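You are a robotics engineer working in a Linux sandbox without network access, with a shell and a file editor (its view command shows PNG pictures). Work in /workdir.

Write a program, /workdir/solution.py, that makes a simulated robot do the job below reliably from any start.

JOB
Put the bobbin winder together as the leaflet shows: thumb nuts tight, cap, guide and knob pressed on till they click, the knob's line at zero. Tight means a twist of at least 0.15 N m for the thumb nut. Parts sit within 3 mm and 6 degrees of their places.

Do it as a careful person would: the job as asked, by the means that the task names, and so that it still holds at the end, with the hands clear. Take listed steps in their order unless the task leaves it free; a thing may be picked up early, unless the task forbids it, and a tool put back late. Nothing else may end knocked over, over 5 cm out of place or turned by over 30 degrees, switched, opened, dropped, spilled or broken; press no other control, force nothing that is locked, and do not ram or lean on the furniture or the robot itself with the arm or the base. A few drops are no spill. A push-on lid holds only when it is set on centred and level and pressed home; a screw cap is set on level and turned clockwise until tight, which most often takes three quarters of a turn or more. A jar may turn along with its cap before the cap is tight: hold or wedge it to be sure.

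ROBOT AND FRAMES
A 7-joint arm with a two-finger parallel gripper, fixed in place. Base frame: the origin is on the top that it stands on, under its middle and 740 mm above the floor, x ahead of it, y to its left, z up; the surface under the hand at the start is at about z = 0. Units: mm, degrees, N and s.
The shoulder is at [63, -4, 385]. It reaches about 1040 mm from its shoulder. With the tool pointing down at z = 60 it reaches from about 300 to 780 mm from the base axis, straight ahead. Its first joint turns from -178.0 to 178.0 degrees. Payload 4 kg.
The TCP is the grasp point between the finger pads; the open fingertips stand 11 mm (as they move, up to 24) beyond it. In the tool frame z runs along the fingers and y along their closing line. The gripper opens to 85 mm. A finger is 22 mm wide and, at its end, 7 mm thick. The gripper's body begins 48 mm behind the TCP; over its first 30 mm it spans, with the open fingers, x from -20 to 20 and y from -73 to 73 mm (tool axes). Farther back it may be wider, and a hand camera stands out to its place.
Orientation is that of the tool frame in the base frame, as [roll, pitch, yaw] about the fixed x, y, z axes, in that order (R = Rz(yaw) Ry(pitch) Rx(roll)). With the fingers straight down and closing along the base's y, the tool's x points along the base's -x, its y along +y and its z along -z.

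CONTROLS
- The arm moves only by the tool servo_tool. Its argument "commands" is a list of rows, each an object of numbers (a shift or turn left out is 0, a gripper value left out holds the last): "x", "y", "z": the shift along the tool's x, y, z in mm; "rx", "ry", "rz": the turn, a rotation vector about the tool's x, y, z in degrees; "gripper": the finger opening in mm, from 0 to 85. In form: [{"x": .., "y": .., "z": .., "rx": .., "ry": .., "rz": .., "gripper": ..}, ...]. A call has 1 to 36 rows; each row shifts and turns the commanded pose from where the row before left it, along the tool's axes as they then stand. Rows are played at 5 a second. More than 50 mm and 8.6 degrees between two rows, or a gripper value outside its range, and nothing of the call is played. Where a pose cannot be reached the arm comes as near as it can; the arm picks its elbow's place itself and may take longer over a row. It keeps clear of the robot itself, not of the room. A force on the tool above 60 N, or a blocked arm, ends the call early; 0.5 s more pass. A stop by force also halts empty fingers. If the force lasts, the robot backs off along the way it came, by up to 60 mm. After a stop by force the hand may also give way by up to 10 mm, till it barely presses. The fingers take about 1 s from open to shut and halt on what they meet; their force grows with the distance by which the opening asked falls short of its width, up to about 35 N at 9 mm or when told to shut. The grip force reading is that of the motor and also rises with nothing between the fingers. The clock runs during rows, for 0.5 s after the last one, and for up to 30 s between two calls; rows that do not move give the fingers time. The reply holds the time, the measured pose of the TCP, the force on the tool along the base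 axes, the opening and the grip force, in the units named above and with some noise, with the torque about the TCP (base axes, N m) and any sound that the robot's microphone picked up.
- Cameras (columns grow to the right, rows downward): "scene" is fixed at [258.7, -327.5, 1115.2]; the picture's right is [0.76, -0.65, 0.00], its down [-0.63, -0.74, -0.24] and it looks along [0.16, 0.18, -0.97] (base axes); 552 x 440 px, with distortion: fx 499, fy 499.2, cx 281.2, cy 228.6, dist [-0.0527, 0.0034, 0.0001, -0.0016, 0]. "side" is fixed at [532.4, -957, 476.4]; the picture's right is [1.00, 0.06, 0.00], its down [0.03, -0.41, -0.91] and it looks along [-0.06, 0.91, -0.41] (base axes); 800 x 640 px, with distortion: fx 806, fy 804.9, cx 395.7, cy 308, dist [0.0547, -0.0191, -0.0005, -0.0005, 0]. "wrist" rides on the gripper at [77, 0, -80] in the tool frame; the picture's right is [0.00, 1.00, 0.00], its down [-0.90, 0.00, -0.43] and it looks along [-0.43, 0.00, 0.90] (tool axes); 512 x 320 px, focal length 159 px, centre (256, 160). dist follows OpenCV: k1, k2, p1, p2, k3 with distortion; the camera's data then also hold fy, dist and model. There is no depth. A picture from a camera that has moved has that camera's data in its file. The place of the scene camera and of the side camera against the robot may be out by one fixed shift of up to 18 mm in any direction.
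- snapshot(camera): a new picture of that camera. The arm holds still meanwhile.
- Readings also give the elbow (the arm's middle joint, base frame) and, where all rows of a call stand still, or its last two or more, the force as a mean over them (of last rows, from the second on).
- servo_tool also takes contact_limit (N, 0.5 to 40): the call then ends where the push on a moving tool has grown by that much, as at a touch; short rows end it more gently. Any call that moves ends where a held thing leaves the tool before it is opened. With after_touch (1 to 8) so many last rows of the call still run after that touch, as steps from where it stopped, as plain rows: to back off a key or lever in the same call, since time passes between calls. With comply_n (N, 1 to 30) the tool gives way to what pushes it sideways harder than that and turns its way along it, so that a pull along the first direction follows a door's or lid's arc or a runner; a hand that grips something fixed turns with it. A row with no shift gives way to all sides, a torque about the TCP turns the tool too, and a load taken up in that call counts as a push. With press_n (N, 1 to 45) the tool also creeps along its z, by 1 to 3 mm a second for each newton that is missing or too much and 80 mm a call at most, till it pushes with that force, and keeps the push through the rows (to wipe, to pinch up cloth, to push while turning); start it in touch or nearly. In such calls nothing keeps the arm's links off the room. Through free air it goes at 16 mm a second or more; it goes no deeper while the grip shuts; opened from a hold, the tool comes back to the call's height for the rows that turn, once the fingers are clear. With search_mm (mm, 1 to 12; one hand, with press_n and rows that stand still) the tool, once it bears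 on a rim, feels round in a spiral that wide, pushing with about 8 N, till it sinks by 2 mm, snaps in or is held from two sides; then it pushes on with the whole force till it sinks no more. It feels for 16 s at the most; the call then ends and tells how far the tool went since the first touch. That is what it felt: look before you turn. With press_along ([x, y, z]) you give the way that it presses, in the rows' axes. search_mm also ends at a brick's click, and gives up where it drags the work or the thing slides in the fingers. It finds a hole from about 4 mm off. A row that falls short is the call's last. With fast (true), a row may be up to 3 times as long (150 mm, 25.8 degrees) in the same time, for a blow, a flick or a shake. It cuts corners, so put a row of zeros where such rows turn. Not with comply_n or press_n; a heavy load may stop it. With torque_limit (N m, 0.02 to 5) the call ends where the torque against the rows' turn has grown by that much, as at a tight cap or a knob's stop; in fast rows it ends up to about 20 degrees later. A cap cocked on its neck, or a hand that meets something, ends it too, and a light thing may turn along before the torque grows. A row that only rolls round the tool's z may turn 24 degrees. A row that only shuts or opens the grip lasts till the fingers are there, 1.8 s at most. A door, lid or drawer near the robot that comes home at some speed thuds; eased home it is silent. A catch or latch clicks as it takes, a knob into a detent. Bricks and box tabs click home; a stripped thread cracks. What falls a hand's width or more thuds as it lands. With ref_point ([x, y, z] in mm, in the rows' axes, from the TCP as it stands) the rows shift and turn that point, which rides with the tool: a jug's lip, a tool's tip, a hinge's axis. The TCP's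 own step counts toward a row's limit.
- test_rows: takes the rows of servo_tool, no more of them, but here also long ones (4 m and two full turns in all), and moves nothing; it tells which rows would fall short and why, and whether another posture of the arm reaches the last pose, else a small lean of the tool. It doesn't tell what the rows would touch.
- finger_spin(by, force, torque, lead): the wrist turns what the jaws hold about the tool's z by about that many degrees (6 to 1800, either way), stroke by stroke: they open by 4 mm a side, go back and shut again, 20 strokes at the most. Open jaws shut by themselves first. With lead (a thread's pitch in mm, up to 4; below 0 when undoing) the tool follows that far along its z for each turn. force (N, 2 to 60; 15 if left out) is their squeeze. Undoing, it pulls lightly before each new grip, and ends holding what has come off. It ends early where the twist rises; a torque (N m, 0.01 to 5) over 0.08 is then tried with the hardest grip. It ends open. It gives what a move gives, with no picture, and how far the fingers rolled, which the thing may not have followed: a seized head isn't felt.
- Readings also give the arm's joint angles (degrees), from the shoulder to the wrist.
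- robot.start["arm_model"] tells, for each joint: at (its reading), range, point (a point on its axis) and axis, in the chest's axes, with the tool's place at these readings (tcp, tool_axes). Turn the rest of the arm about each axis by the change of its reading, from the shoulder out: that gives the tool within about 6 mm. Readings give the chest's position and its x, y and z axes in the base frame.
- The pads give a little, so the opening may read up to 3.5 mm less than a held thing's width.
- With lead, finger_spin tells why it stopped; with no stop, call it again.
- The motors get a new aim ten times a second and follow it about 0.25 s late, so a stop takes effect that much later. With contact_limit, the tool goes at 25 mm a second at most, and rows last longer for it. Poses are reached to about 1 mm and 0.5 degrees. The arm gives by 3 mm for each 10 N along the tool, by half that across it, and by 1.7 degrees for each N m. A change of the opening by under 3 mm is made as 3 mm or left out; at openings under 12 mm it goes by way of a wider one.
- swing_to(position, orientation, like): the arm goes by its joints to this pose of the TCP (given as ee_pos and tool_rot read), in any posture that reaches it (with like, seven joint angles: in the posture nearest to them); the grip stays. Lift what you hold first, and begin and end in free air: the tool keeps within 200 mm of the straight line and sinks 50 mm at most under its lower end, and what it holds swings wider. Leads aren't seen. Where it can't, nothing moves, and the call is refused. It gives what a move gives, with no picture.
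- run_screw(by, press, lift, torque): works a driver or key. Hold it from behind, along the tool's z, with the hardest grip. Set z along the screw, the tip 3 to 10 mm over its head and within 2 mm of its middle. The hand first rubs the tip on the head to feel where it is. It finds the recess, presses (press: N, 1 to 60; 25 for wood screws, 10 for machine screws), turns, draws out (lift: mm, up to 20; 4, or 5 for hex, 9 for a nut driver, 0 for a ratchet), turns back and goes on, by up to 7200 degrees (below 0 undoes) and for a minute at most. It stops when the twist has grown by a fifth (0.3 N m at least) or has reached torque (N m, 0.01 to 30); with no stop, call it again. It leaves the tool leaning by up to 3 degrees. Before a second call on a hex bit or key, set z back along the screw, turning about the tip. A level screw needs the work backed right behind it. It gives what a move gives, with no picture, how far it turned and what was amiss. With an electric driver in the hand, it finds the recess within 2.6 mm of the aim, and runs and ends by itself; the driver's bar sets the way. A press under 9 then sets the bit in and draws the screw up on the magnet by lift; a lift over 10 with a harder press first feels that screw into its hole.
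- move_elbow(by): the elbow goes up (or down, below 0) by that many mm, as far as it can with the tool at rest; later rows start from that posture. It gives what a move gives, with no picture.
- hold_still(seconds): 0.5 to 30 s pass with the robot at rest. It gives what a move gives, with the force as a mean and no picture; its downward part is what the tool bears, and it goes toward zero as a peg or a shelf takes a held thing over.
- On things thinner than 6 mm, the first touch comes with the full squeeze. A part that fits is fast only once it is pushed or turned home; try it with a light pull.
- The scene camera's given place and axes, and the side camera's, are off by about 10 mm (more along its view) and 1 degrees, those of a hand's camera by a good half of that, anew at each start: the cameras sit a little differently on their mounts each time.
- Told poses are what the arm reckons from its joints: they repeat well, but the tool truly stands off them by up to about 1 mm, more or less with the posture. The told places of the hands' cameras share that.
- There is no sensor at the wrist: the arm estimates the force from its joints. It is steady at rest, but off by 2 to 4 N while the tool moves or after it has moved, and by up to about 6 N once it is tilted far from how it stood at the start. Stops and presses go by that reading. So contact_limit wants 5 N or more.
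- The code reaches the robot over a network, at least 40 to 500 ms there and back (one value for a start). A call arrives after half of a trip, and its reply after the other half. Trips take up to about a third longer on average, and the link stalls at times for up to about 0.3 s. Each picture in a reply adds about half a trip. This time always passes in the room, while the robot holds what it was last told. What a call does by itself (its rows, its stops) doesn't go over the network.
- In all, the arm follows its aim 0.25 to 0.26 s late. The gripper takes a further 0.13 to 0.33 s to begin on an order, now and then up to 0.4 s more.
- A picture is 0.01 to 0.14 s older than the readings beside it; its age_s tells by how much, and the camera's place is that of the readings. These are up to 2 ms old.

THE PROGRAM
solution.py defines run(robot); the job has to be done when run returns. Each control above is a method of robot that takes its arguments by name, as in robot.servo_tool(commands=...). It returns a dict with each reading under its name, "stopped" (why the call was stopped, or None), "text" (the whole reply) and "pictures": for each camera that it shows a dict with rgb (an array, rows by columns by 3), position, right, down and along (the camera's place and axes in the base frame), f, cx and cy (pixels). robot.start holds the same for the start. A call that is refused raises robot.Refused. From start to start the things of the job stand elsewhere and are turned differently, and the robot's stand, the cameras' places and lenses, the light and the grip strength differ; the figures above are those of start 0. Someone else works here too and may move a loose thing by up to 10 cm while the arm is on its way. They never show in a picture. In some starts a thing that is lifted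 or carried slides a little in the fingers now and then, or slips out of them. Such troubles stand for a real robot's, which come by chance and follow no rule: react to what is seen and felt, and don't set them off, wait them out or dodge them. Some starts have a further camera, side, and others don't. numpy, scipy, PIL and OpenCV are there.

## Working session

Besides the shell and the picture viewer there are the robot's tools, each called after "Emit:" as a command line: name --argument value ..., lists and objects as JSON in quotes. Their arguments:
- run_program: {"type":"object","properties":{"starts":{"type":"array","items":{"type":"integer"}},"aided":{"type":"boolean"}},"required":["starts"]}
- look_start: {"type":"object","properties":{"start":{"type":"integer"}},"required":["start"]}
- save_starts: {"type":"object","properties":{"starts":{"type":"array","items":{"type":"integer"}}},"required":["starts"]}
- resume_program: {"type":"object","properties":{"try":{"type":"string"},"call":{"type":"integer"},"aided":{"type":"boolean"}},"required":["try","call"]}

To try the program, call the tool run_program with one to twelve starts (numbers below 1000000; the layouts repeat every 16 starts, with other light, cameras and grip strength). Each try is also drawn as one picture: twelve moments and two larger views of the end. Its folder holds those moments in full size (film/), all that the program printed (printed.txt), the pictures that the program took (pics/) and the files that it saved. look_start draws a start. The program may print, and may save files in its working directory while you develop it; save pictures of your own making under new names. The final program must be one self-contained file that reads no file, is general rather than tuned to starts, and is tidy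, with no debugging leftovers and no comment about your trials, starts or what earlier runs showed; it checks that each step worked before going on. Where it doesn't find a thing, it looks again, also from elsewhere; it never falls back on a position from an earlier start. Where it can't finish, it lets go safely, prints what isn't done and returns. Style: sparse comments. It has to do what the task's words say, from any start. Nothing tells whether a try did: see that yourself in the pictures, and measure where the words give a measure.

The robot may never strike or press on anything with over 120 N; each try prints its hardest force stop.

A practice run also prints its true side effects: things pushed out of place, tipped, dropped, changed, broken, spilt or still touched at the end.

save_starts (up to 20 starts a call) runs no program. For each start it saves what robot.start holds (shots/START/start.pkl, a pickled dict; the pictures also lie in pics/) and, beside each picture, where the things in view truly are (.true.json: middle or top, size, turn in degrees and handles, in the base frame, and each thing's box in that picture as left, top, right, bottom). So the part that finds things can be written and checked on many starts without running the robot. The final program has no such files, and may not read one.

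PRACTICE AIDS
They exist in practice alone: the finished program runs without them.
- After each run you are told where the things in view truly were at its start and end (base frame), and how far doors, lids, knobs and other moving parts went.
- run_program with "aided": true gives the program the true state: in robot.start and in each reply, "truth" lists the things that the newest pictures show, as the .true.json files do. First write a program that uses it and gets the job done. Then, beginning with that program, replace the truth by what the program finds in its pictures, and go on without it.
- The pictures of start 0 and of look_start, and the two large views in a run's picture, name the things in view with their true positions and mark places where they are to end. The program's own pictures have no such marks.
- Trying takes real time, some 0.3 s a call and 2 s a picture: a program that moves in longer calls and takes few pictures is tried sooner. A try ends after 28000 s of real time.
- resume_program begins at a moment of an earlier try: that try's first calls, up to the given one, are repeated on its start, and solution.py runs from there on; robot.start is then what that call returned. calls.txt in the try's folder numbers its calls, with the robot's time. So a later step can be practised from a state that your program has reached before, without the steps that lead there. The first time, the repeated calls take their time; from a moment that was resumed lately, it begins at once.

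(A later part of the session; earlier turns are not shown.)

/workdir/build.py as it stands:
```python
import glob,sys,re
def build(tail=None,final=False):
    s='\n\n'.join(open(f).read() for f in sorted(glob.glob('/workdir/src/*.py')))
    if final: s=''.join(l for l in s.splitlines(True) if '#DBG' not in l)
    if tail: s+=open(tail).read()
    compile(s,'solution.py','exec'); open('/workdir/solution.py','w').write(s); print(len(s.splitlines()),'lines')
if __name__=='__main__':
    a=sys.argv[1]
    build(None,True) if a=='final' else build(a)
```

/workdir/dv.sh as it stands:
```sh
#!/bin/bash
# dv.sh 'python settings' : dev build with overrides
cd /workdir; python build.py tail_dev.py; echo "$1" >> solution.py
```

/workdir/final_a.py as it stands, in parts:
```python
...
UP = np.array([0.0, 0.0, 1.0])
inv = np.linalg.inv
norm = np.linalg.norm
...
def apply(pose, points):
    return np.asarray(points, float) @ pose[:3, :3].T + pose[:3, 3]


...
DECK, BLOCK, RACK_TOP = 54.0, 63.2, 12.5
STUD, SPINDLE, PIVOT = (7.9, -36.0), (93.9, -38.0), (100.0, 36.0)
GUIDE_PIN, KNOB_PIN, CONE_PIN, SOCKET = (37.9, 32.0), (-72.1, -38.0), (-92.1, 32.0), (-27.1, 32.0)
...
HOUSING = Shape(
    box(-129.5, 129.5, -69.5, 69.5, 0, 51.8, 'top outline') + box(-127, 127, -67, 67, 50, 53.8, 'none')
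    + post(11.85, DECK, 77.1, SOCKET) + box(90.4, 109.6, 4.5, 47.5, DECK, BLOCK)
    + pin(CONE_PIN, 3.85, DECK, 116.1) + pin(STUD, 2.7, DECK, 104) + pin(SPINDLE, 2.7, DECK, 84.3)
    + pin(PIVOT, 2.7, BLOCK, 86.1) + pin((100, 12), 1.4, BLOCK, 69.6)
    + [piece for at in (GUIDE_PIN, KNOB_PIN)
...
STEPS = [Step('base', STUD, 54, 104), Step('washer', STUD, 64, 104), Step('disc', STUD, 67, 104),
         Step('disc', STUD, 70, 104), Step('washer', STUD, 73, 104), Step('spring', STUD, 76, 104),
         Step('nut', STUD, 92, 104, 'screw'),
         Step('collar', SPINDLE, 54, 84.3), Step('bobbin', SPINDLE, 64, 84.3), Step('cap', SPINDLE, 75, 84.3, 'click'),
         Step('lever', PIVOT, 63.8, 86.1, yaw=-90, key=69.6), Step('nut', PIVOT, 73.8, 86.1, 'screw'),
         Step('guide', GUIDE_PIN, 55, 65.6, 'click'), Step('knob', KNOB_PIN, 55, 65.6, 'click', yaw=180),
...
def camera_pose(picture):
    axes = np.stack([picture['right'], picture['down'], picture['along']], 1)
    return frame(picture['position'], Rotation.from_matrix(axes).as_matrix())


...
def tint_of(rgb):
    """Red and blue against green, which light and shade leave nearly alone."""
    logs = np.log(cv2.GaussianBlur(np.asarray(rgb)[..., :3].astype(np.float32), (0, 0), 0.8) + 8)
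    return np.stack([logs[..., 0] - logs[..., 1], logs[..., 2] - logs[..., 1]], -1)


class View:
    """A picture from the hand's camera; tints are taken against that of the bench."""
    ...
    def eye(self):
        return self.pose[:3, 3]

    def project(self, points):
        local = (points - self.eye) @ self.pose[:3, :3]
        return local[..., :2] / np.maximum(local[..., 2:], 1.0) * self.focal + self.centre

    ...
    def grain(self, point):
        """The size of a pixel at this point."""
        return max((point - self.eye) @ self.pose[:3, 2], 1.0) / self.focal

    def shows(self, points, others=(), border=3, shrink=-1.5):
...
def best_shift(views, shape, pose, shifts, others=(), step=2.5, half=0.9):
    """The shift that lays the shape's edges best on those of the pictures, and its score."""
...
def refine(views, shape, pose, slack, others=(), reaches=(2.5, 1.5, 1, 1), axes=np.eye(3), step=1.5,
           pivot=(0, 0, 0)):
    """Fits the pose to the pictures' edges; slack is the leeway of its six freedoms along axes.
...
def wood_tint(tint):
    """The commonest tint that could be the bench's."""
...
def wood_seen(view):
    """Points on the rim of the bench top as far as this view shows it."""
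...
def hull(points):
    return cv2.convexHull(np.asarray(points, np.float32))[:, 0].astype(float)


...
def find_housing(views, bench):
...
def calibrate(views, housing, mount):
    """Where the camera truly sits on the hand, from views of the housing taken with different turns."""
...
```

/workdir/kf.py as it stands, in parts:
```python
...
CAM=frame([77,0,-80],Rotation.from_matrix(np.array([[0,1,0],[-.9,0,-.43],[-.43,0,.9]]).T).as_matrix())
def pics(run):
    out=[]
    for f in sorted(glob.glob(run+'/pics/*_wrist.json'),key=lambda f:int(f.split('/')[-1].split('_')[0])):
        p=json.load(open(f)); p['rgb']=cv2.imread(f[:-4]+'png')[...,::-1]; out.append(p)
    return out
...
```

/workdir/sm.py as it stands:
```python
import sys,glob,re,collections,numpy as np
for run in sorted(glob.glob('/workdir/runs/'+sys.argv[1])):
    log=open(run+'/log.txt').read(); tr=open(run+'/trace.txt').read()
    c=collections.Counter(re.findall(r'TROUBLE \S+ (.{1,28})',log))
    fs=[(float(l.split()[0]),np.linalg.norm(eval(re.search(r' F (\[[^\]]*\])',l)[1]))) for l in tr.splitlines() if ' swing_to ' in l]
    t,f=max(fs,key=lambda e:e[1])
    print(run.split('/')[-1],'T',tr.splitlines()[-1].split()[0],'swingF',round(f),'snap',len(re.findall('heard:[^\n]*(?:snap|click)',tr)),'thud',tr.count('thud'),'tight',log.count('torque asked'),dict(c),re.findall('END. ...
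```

View /workdir/runs/049_start168/film.png

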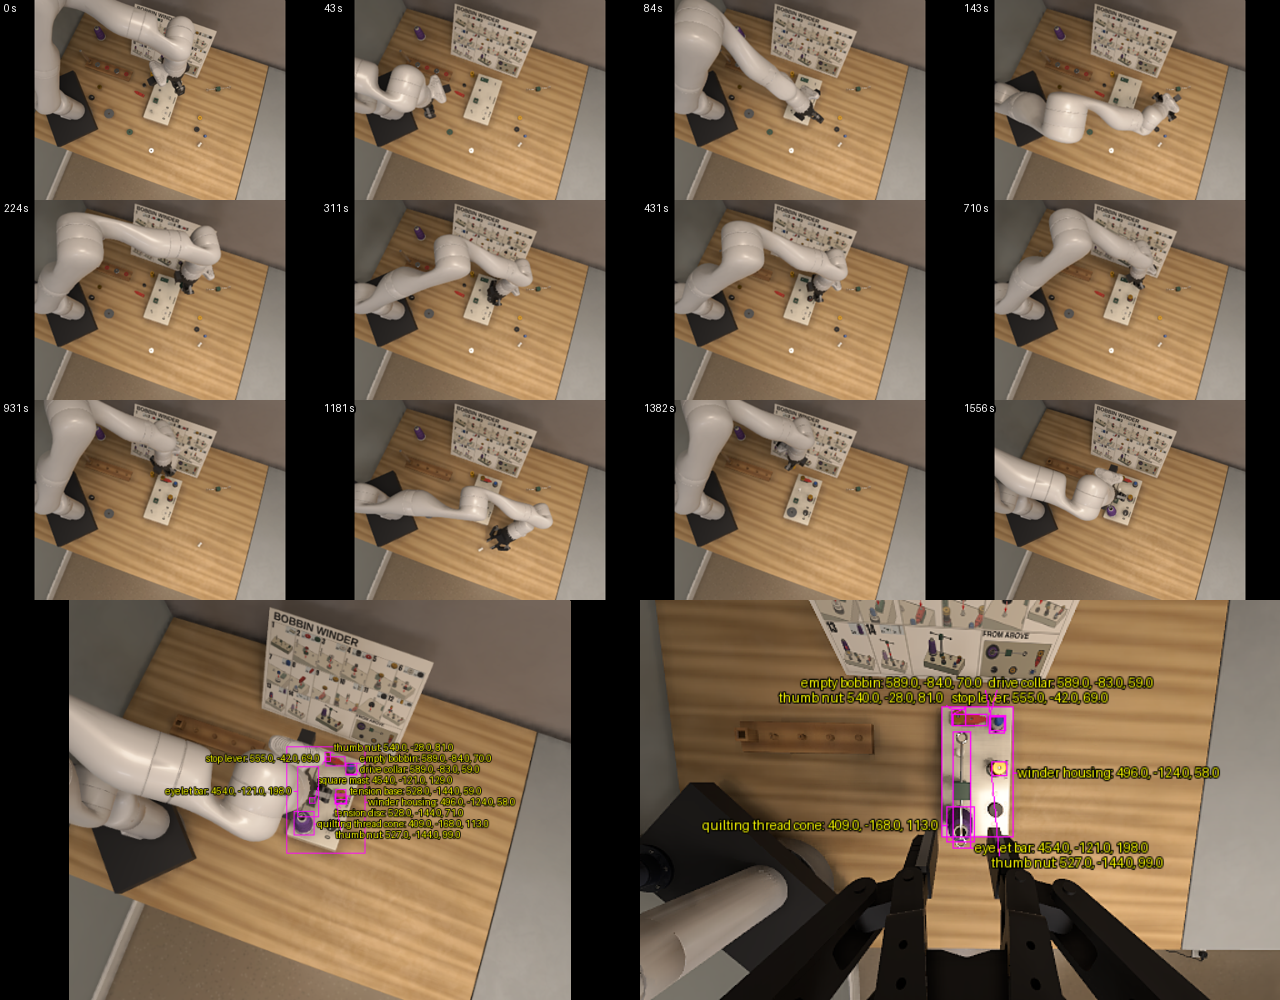

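View /workdir/v/a.png

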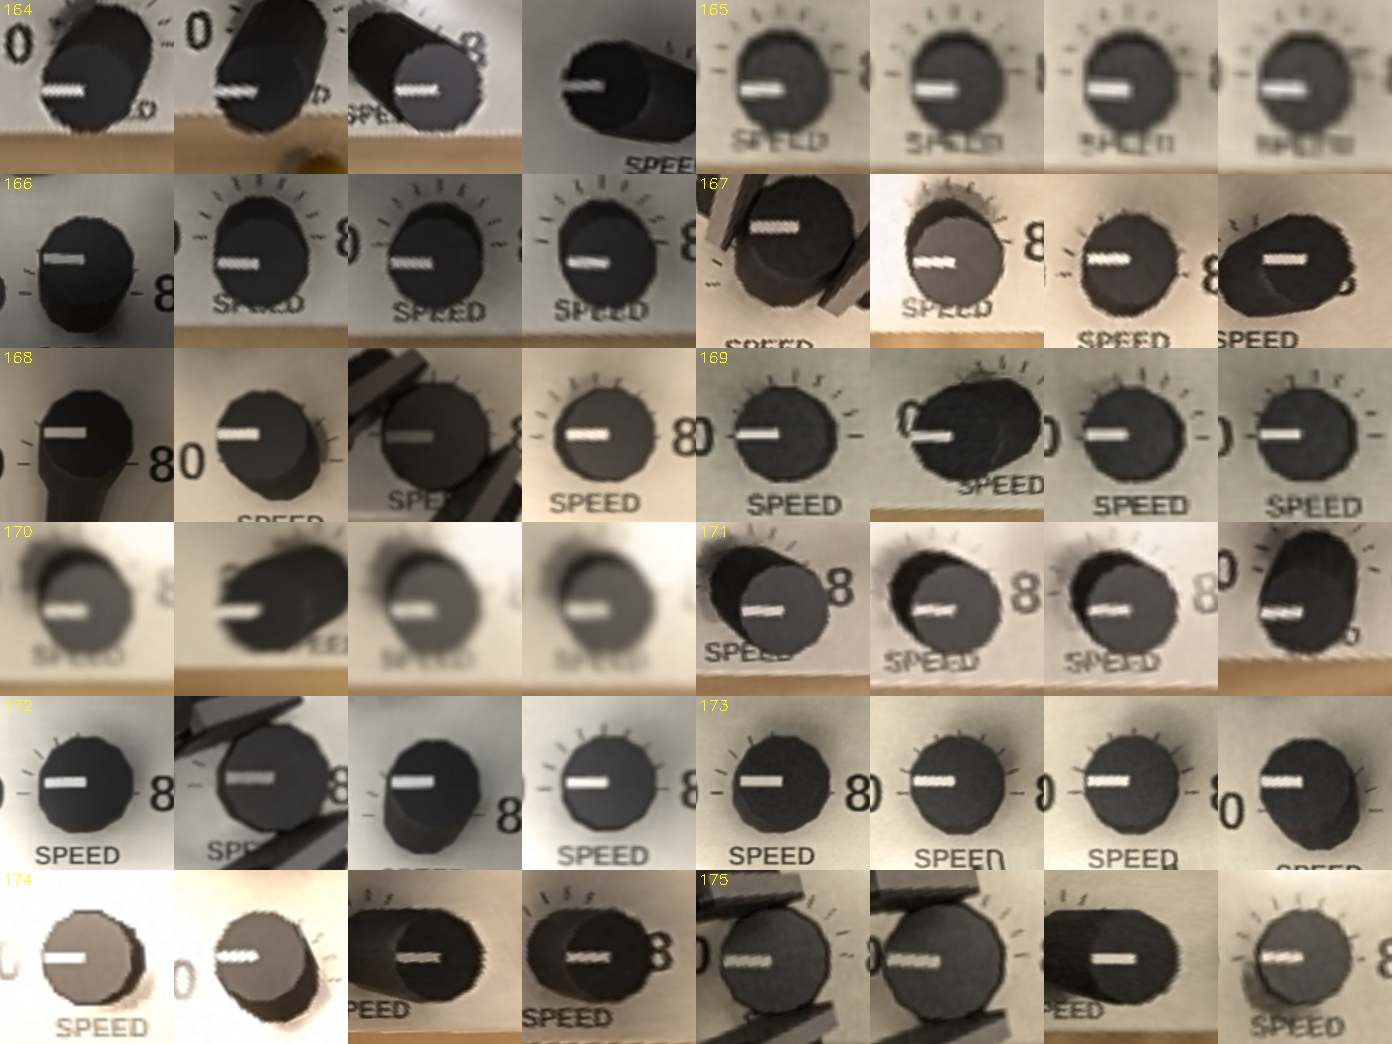

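```bash
cd /workdir && ls runs/049_start165; head -5 runs/049_start165/calls.txt; cat runs/049_start165/printed.txt; ls runs/049_start165/film; cat > kg.py <<'E'
"""kg.py RUNGLOB: fitted heights of cap, guide, knob and nuts in the last pictures of final-build runs"""
import sys
src=open('/workdir/kf.py').read(); exec(src[:src.index('rows=[]')])
ims=[]
for run in sorted(glob.glob('/workdir/runs/'+sys.argv[1])):
    P=pics(run); wood=wood_tint(tint_of(P[0]['rgb']))
    mk=lambda p,m,g=85: View(p,CAM,m,camera_pose(p)@inv(CAM),g,wood)
    V=[mk(p,np.eye(4)) for p in P[:26]]
    high=[v for v in V[1:] if v.tool[2,3]>330]
    outline=hull(np.vstack([wood_seen(v) for v in high])); H=find_housing(high,outline)
    close=[v for v in V if norm(v.eye-apply(H,DECK*UP))<240][:7]
    mount,H=calibrate(close,H,np.eye(4))
    late=[mk(p,mount,50) for p in P[-30:]]
    late=[v for v in late if norm(v.eye-apply(H,DECK*UP))<330]
    H=refine(late[-8:],HOUSING,H,(1.5,1.5,.3,0,0,.5),[(s.kind.shape,H@s.seat) for s in STEPS[:17]],step=2,pivot=HOUSING.middle)[0]
    out=[]
    for i in (6,9,11,12,13):
        s=STEPS[i]; others=[(HOUSING,H)]+[(t.kind.shape,H@t.seat) for t in STEPS[:17] if t is not s]
        seat=H@s.seat; c=apply(seat,s.kind.centre)
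        vs=sorted([v for v in late if v.shows(apply(seat,s.kind.core)+3*UP,others[1:],shrink=0).mean()>.6],key=lambda v:v.grain(c))[:6]
        p=best_shift(vs,s.kind.shape,seat,np.arange(-3,12,.5)[:,None]*UP,others)[0]
        p,q=refine(vs,s.kind.shape,p,(.7,.7,1.5,0,0,0),others)
        out.append(f"{s.kind.name} {(inv(seat)@p)[2,3]:+.1f} q{q:.2f}")
    print(run[-3:],' | '.join(out),flush=True)
    pts=apply(H,[[*GUIDE_PIN,75],[*SPINDLE,88],[*PIVOT,85],[*KNOB_PIN,70],[*STUD,100]])
    v=max(late,key=lambda v:v.shows(pts,shrink=0).sum()-v.grain(pts.mean(0))*1.5)
    u=v.project(pts.mean(0)); im=cv2.getRectSubPix(v.rgb[...,::-1].astype(np.uint8),(230,170),tuple(map(float,u)))
    im=cv2.resize(im,None,fx=1.6,fy=1.6,interpolation=cv2.INTER_CUBIC); cv2.putText(im,run[-3:],(2,14),0,.5,(0,255,255),1); ims.append(im)
while len(ims)%4: ims.append(ims[0]*0)
cv2.imwrite('/workdir/v/a.png',np.vstack([np.hstack(ims[i:i+4]) for i in range(0,len(ims),4)]))
E
OMP_NUM_THREADS=1 timeout 550 python kg.py '049_*'
```

```text
calls.txt
film
film.png
pics
printed.txt
solution.py
1 1.5 s servo_tool
2 3.2 s swing_to
3 6.0 s swing_to
4 7.1 s hold_still
5 7.3 s snapshot
The bobbin winder is assembled.
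00_0s.png
01_58s.png
02_107s.png
03_172s.png
04_266s.png
05_410s.png
06_692s.png
07_887s.png
08_1131s.png
09_1401s.png
10_1726s.png
11_2066s.png
164 nut +0.4 q0.64 | cap +0.8 q0.84 | nut +0.3 q0.64 | guide +0.8 q0.68 | knob +1.0 q0.83
165 nut -1.1 q0.74 | cap -0.2 q0.79 | nut +0.6 q0.58 | guide -0.3 q0.43 | knob -1.5 q0.76
166 nut +0.4 q0.80 | cap -0.0 q0.74 | nut +0.1 q0.81 | guide -0.5 q0.60 | knob +2.0 q0.87
167 nut +0.1 q0.66 | cap +0.1 q0.79 | nut +0.8 q0.70 | guide +0.2 q0.64 | knob +0.7 q0.76
168 nut +0.0 q0.70 | cap +0.0 q0.71 | nut -0.9 q0.56 | guide -0.4 q0.36 | knob +0.5 q0.82
169 nut -1.2 q0.64 | cap +0.9 q0.85 | nut +0.5 q0.62 | guide +0.6 q0.70 | knob +0.9 q0.82
170 nut -1.0 q0.52 | cap -1.2 q0.61 | nut -1.3 q0.45 | guide -0.7 q0.47 | knob -0.2 q0.68
171 nut +0.3 q0.73 | cap +0.2 q0.77 | nut -0.0 q0.58 | guide +0.4 q0.74 | knob +1.3 q0.83
172 nut -0.7 q0.64 | cap +0.0 q0.69 | nut -0.0 q0.71 | guide +0.0 q0.41 | knob +0.6 q0.73
173 nut -0.4 q0.69 | cap -0.3 q0.73 | nut -0.3 q0.70 | guide -0.2 q0.56 | knob +0.4 q0.75
174 nut -1.0 q0.73 | cap -0.9 q0.74 | nut -0.3 q0.74 | guide +0.8 q0.42 | knob +0.4 q0.81
175 nut -0.2 q0.66 | cap +0.4 q0.69 | nut -0.4 q0.81 | guide +0.0 q0.64 | knob +1.4 q0.63
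```

View /workdir/v/a.png

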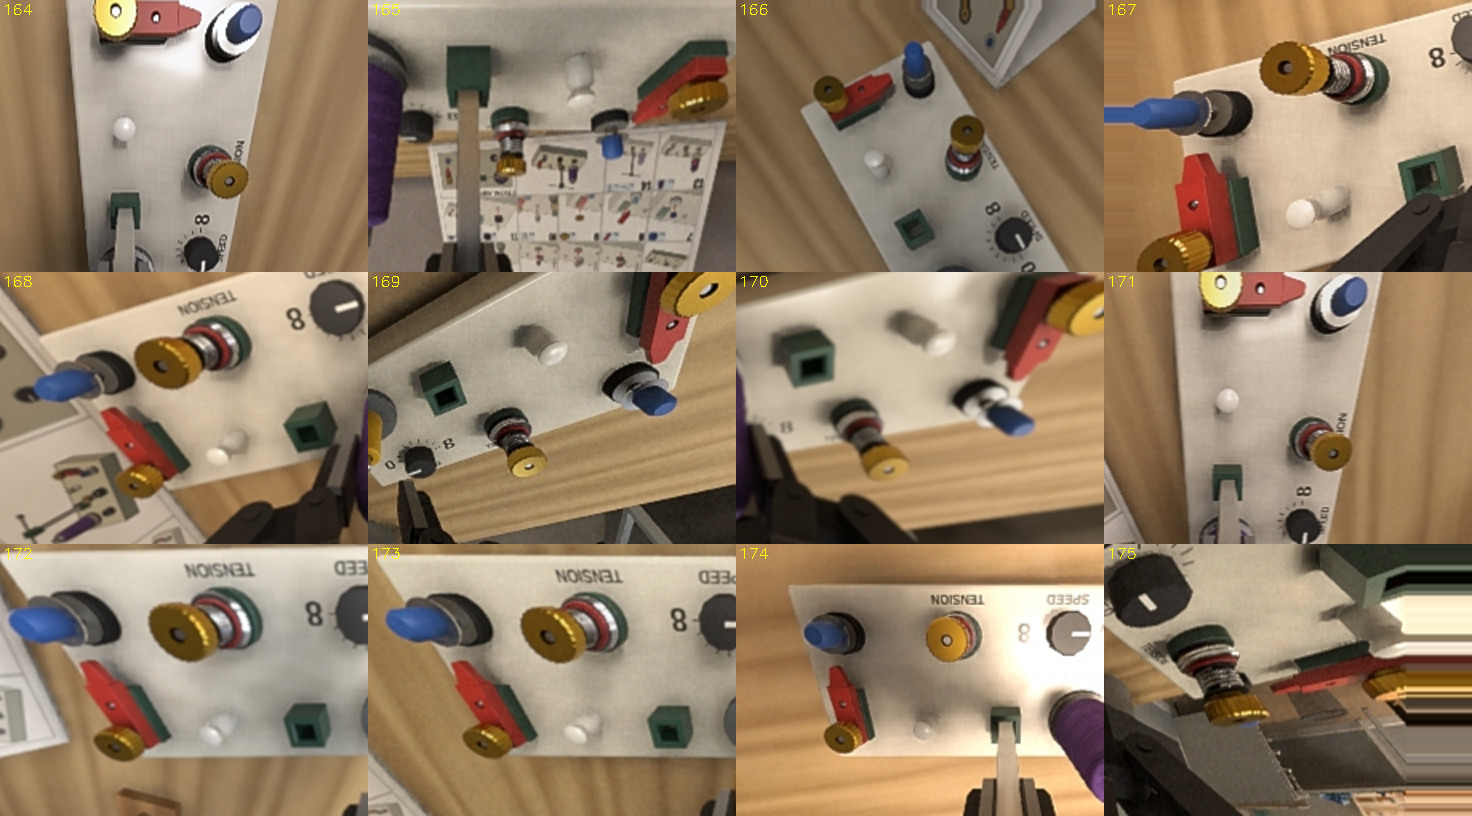

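```bash
cd /workdir && cat > ks.py <<'E'
import sys,glob
for run in sorted(glob.glob('/workdir/runs/'+sys.argv[1])):
    L=[l.split() for l in open(run+'/calls.txt')]; T=[float(l[1]) for l in L]; N=[l[3] for l in L]
    lost=[T[i] for i in range(1,len(L)-2) if N[i-1:i+3]==['servo_tool','hold_still','hold_still','snapshot'] and T[i]-T[i-1]>=1.95]
    print(run[-12:],'lost at',lost,'spins',N.count('finger_spin'),'end',T[-1])
E
python ks.py '046_*'; python sm.py '046_*' | cut -c1-200; python ks.py '049_*'
```

```text
046_start152 lost at [] spins 6 end 1540.7
046_start153 lost at [2380.1] spins 6 end 2559.8
046_start154 lost at [1259.0, 1400.2] spins 7 end 1839.0
046_start155 lost at [] spins 6 end 1747.4
046_start156 lost at [1220.3] spins 6 end 1575.4
046_start157 lost at [] spins 6 end 1674.3
046_start158 lost at [] spins 6 end 1691.8
046_start159 lost at [1194.5, 1530.0] spins 13 end 2304.7
046_start160 lost at [427.0, 1554.7] spins 6 end 1738.7
046_start161 lost at [] spins 6 end 2010.2
046_start162 lost at [] spins 6 end 1725.4
046_start163 lost at [] spins 6 end 1791.5
046_start152 T 1540.7 swingF 5 snap 3 thud 0 tight 2 {} []
046_start153 T 2559.8 swingF 4 snap 3 thud 0 tight 2 {'the part slipped out of the ': 1} []
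046_start154 T 1839.0 swingF 5 snap 3 thud 1 tight 2 {'the part slipped out of the ': 2} []
046_start155 T 1747.4 swingF 4 snap 3 thud 0 tight 2 {'the part lies the other way ': 1} []
046_start156 T 1575.4 swingF 5 snap 3 thud 1 tight 2 {'the part slipped out of the ': 1} []
046_start157 T 1674.3 swingF 4 snap 3 thud 0 tight 2 {} []
046_start158 T 1691.8 swingF 4 snap 3 thud 0 tight 2 {} []
046_start159 T 2304.7 swingF 4 snap 3 thud 1 tight 2 {'the part slipped out of the ': 2, 'the part has moved': 1} []
046_start160 T 1738.7 swingF 4 snap 3 thud 1 tight 2 {'the part slipped out of the ': 2, 'the part lies the other way ': 1} []
046_start161 T 2010.2 swingF 4 snap 3 thud 0 tight 2 {'the part has moved': 1} []
046_start162 T 1725.4 swingF 3 snap 3 thud 0 tight 2 {} []
046_start163 T 1791.5 swingF 5 snap 3 thud 0 tight 2 {'the part has moved': 1} []
049_start164 lost at [] spins 6 end 1590.4
049_start165 lost at [1547.2, 1676.4, 1810.5, 1865.6] spins 6 end 2065.5
049_start166 lost at [] spins 6 end 1673.8
049_start167 lost at [] spins 6 end 1629.5
049_start168 lost at [] spins 6 end 1556.2
049_start169 lost at [] spins 6 end 1635.8
049_start170 lost at [] spins 6 end 1752.1
049_start171 lost at [] spins 6 end 1507.3
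049_start172 lost at [] spins 6 end 1547.7
049_start173 lost at [] spins 6 end 1677.5
049_start174 lost at [1322.8, 1479.8] spins 6 end 1784.0
049_start175 lost at [1417.9] spins 13 end 2166.8
```

```bash
cd /workdir && ./dv.sh 'pass'
```

```text
2534 lines
```

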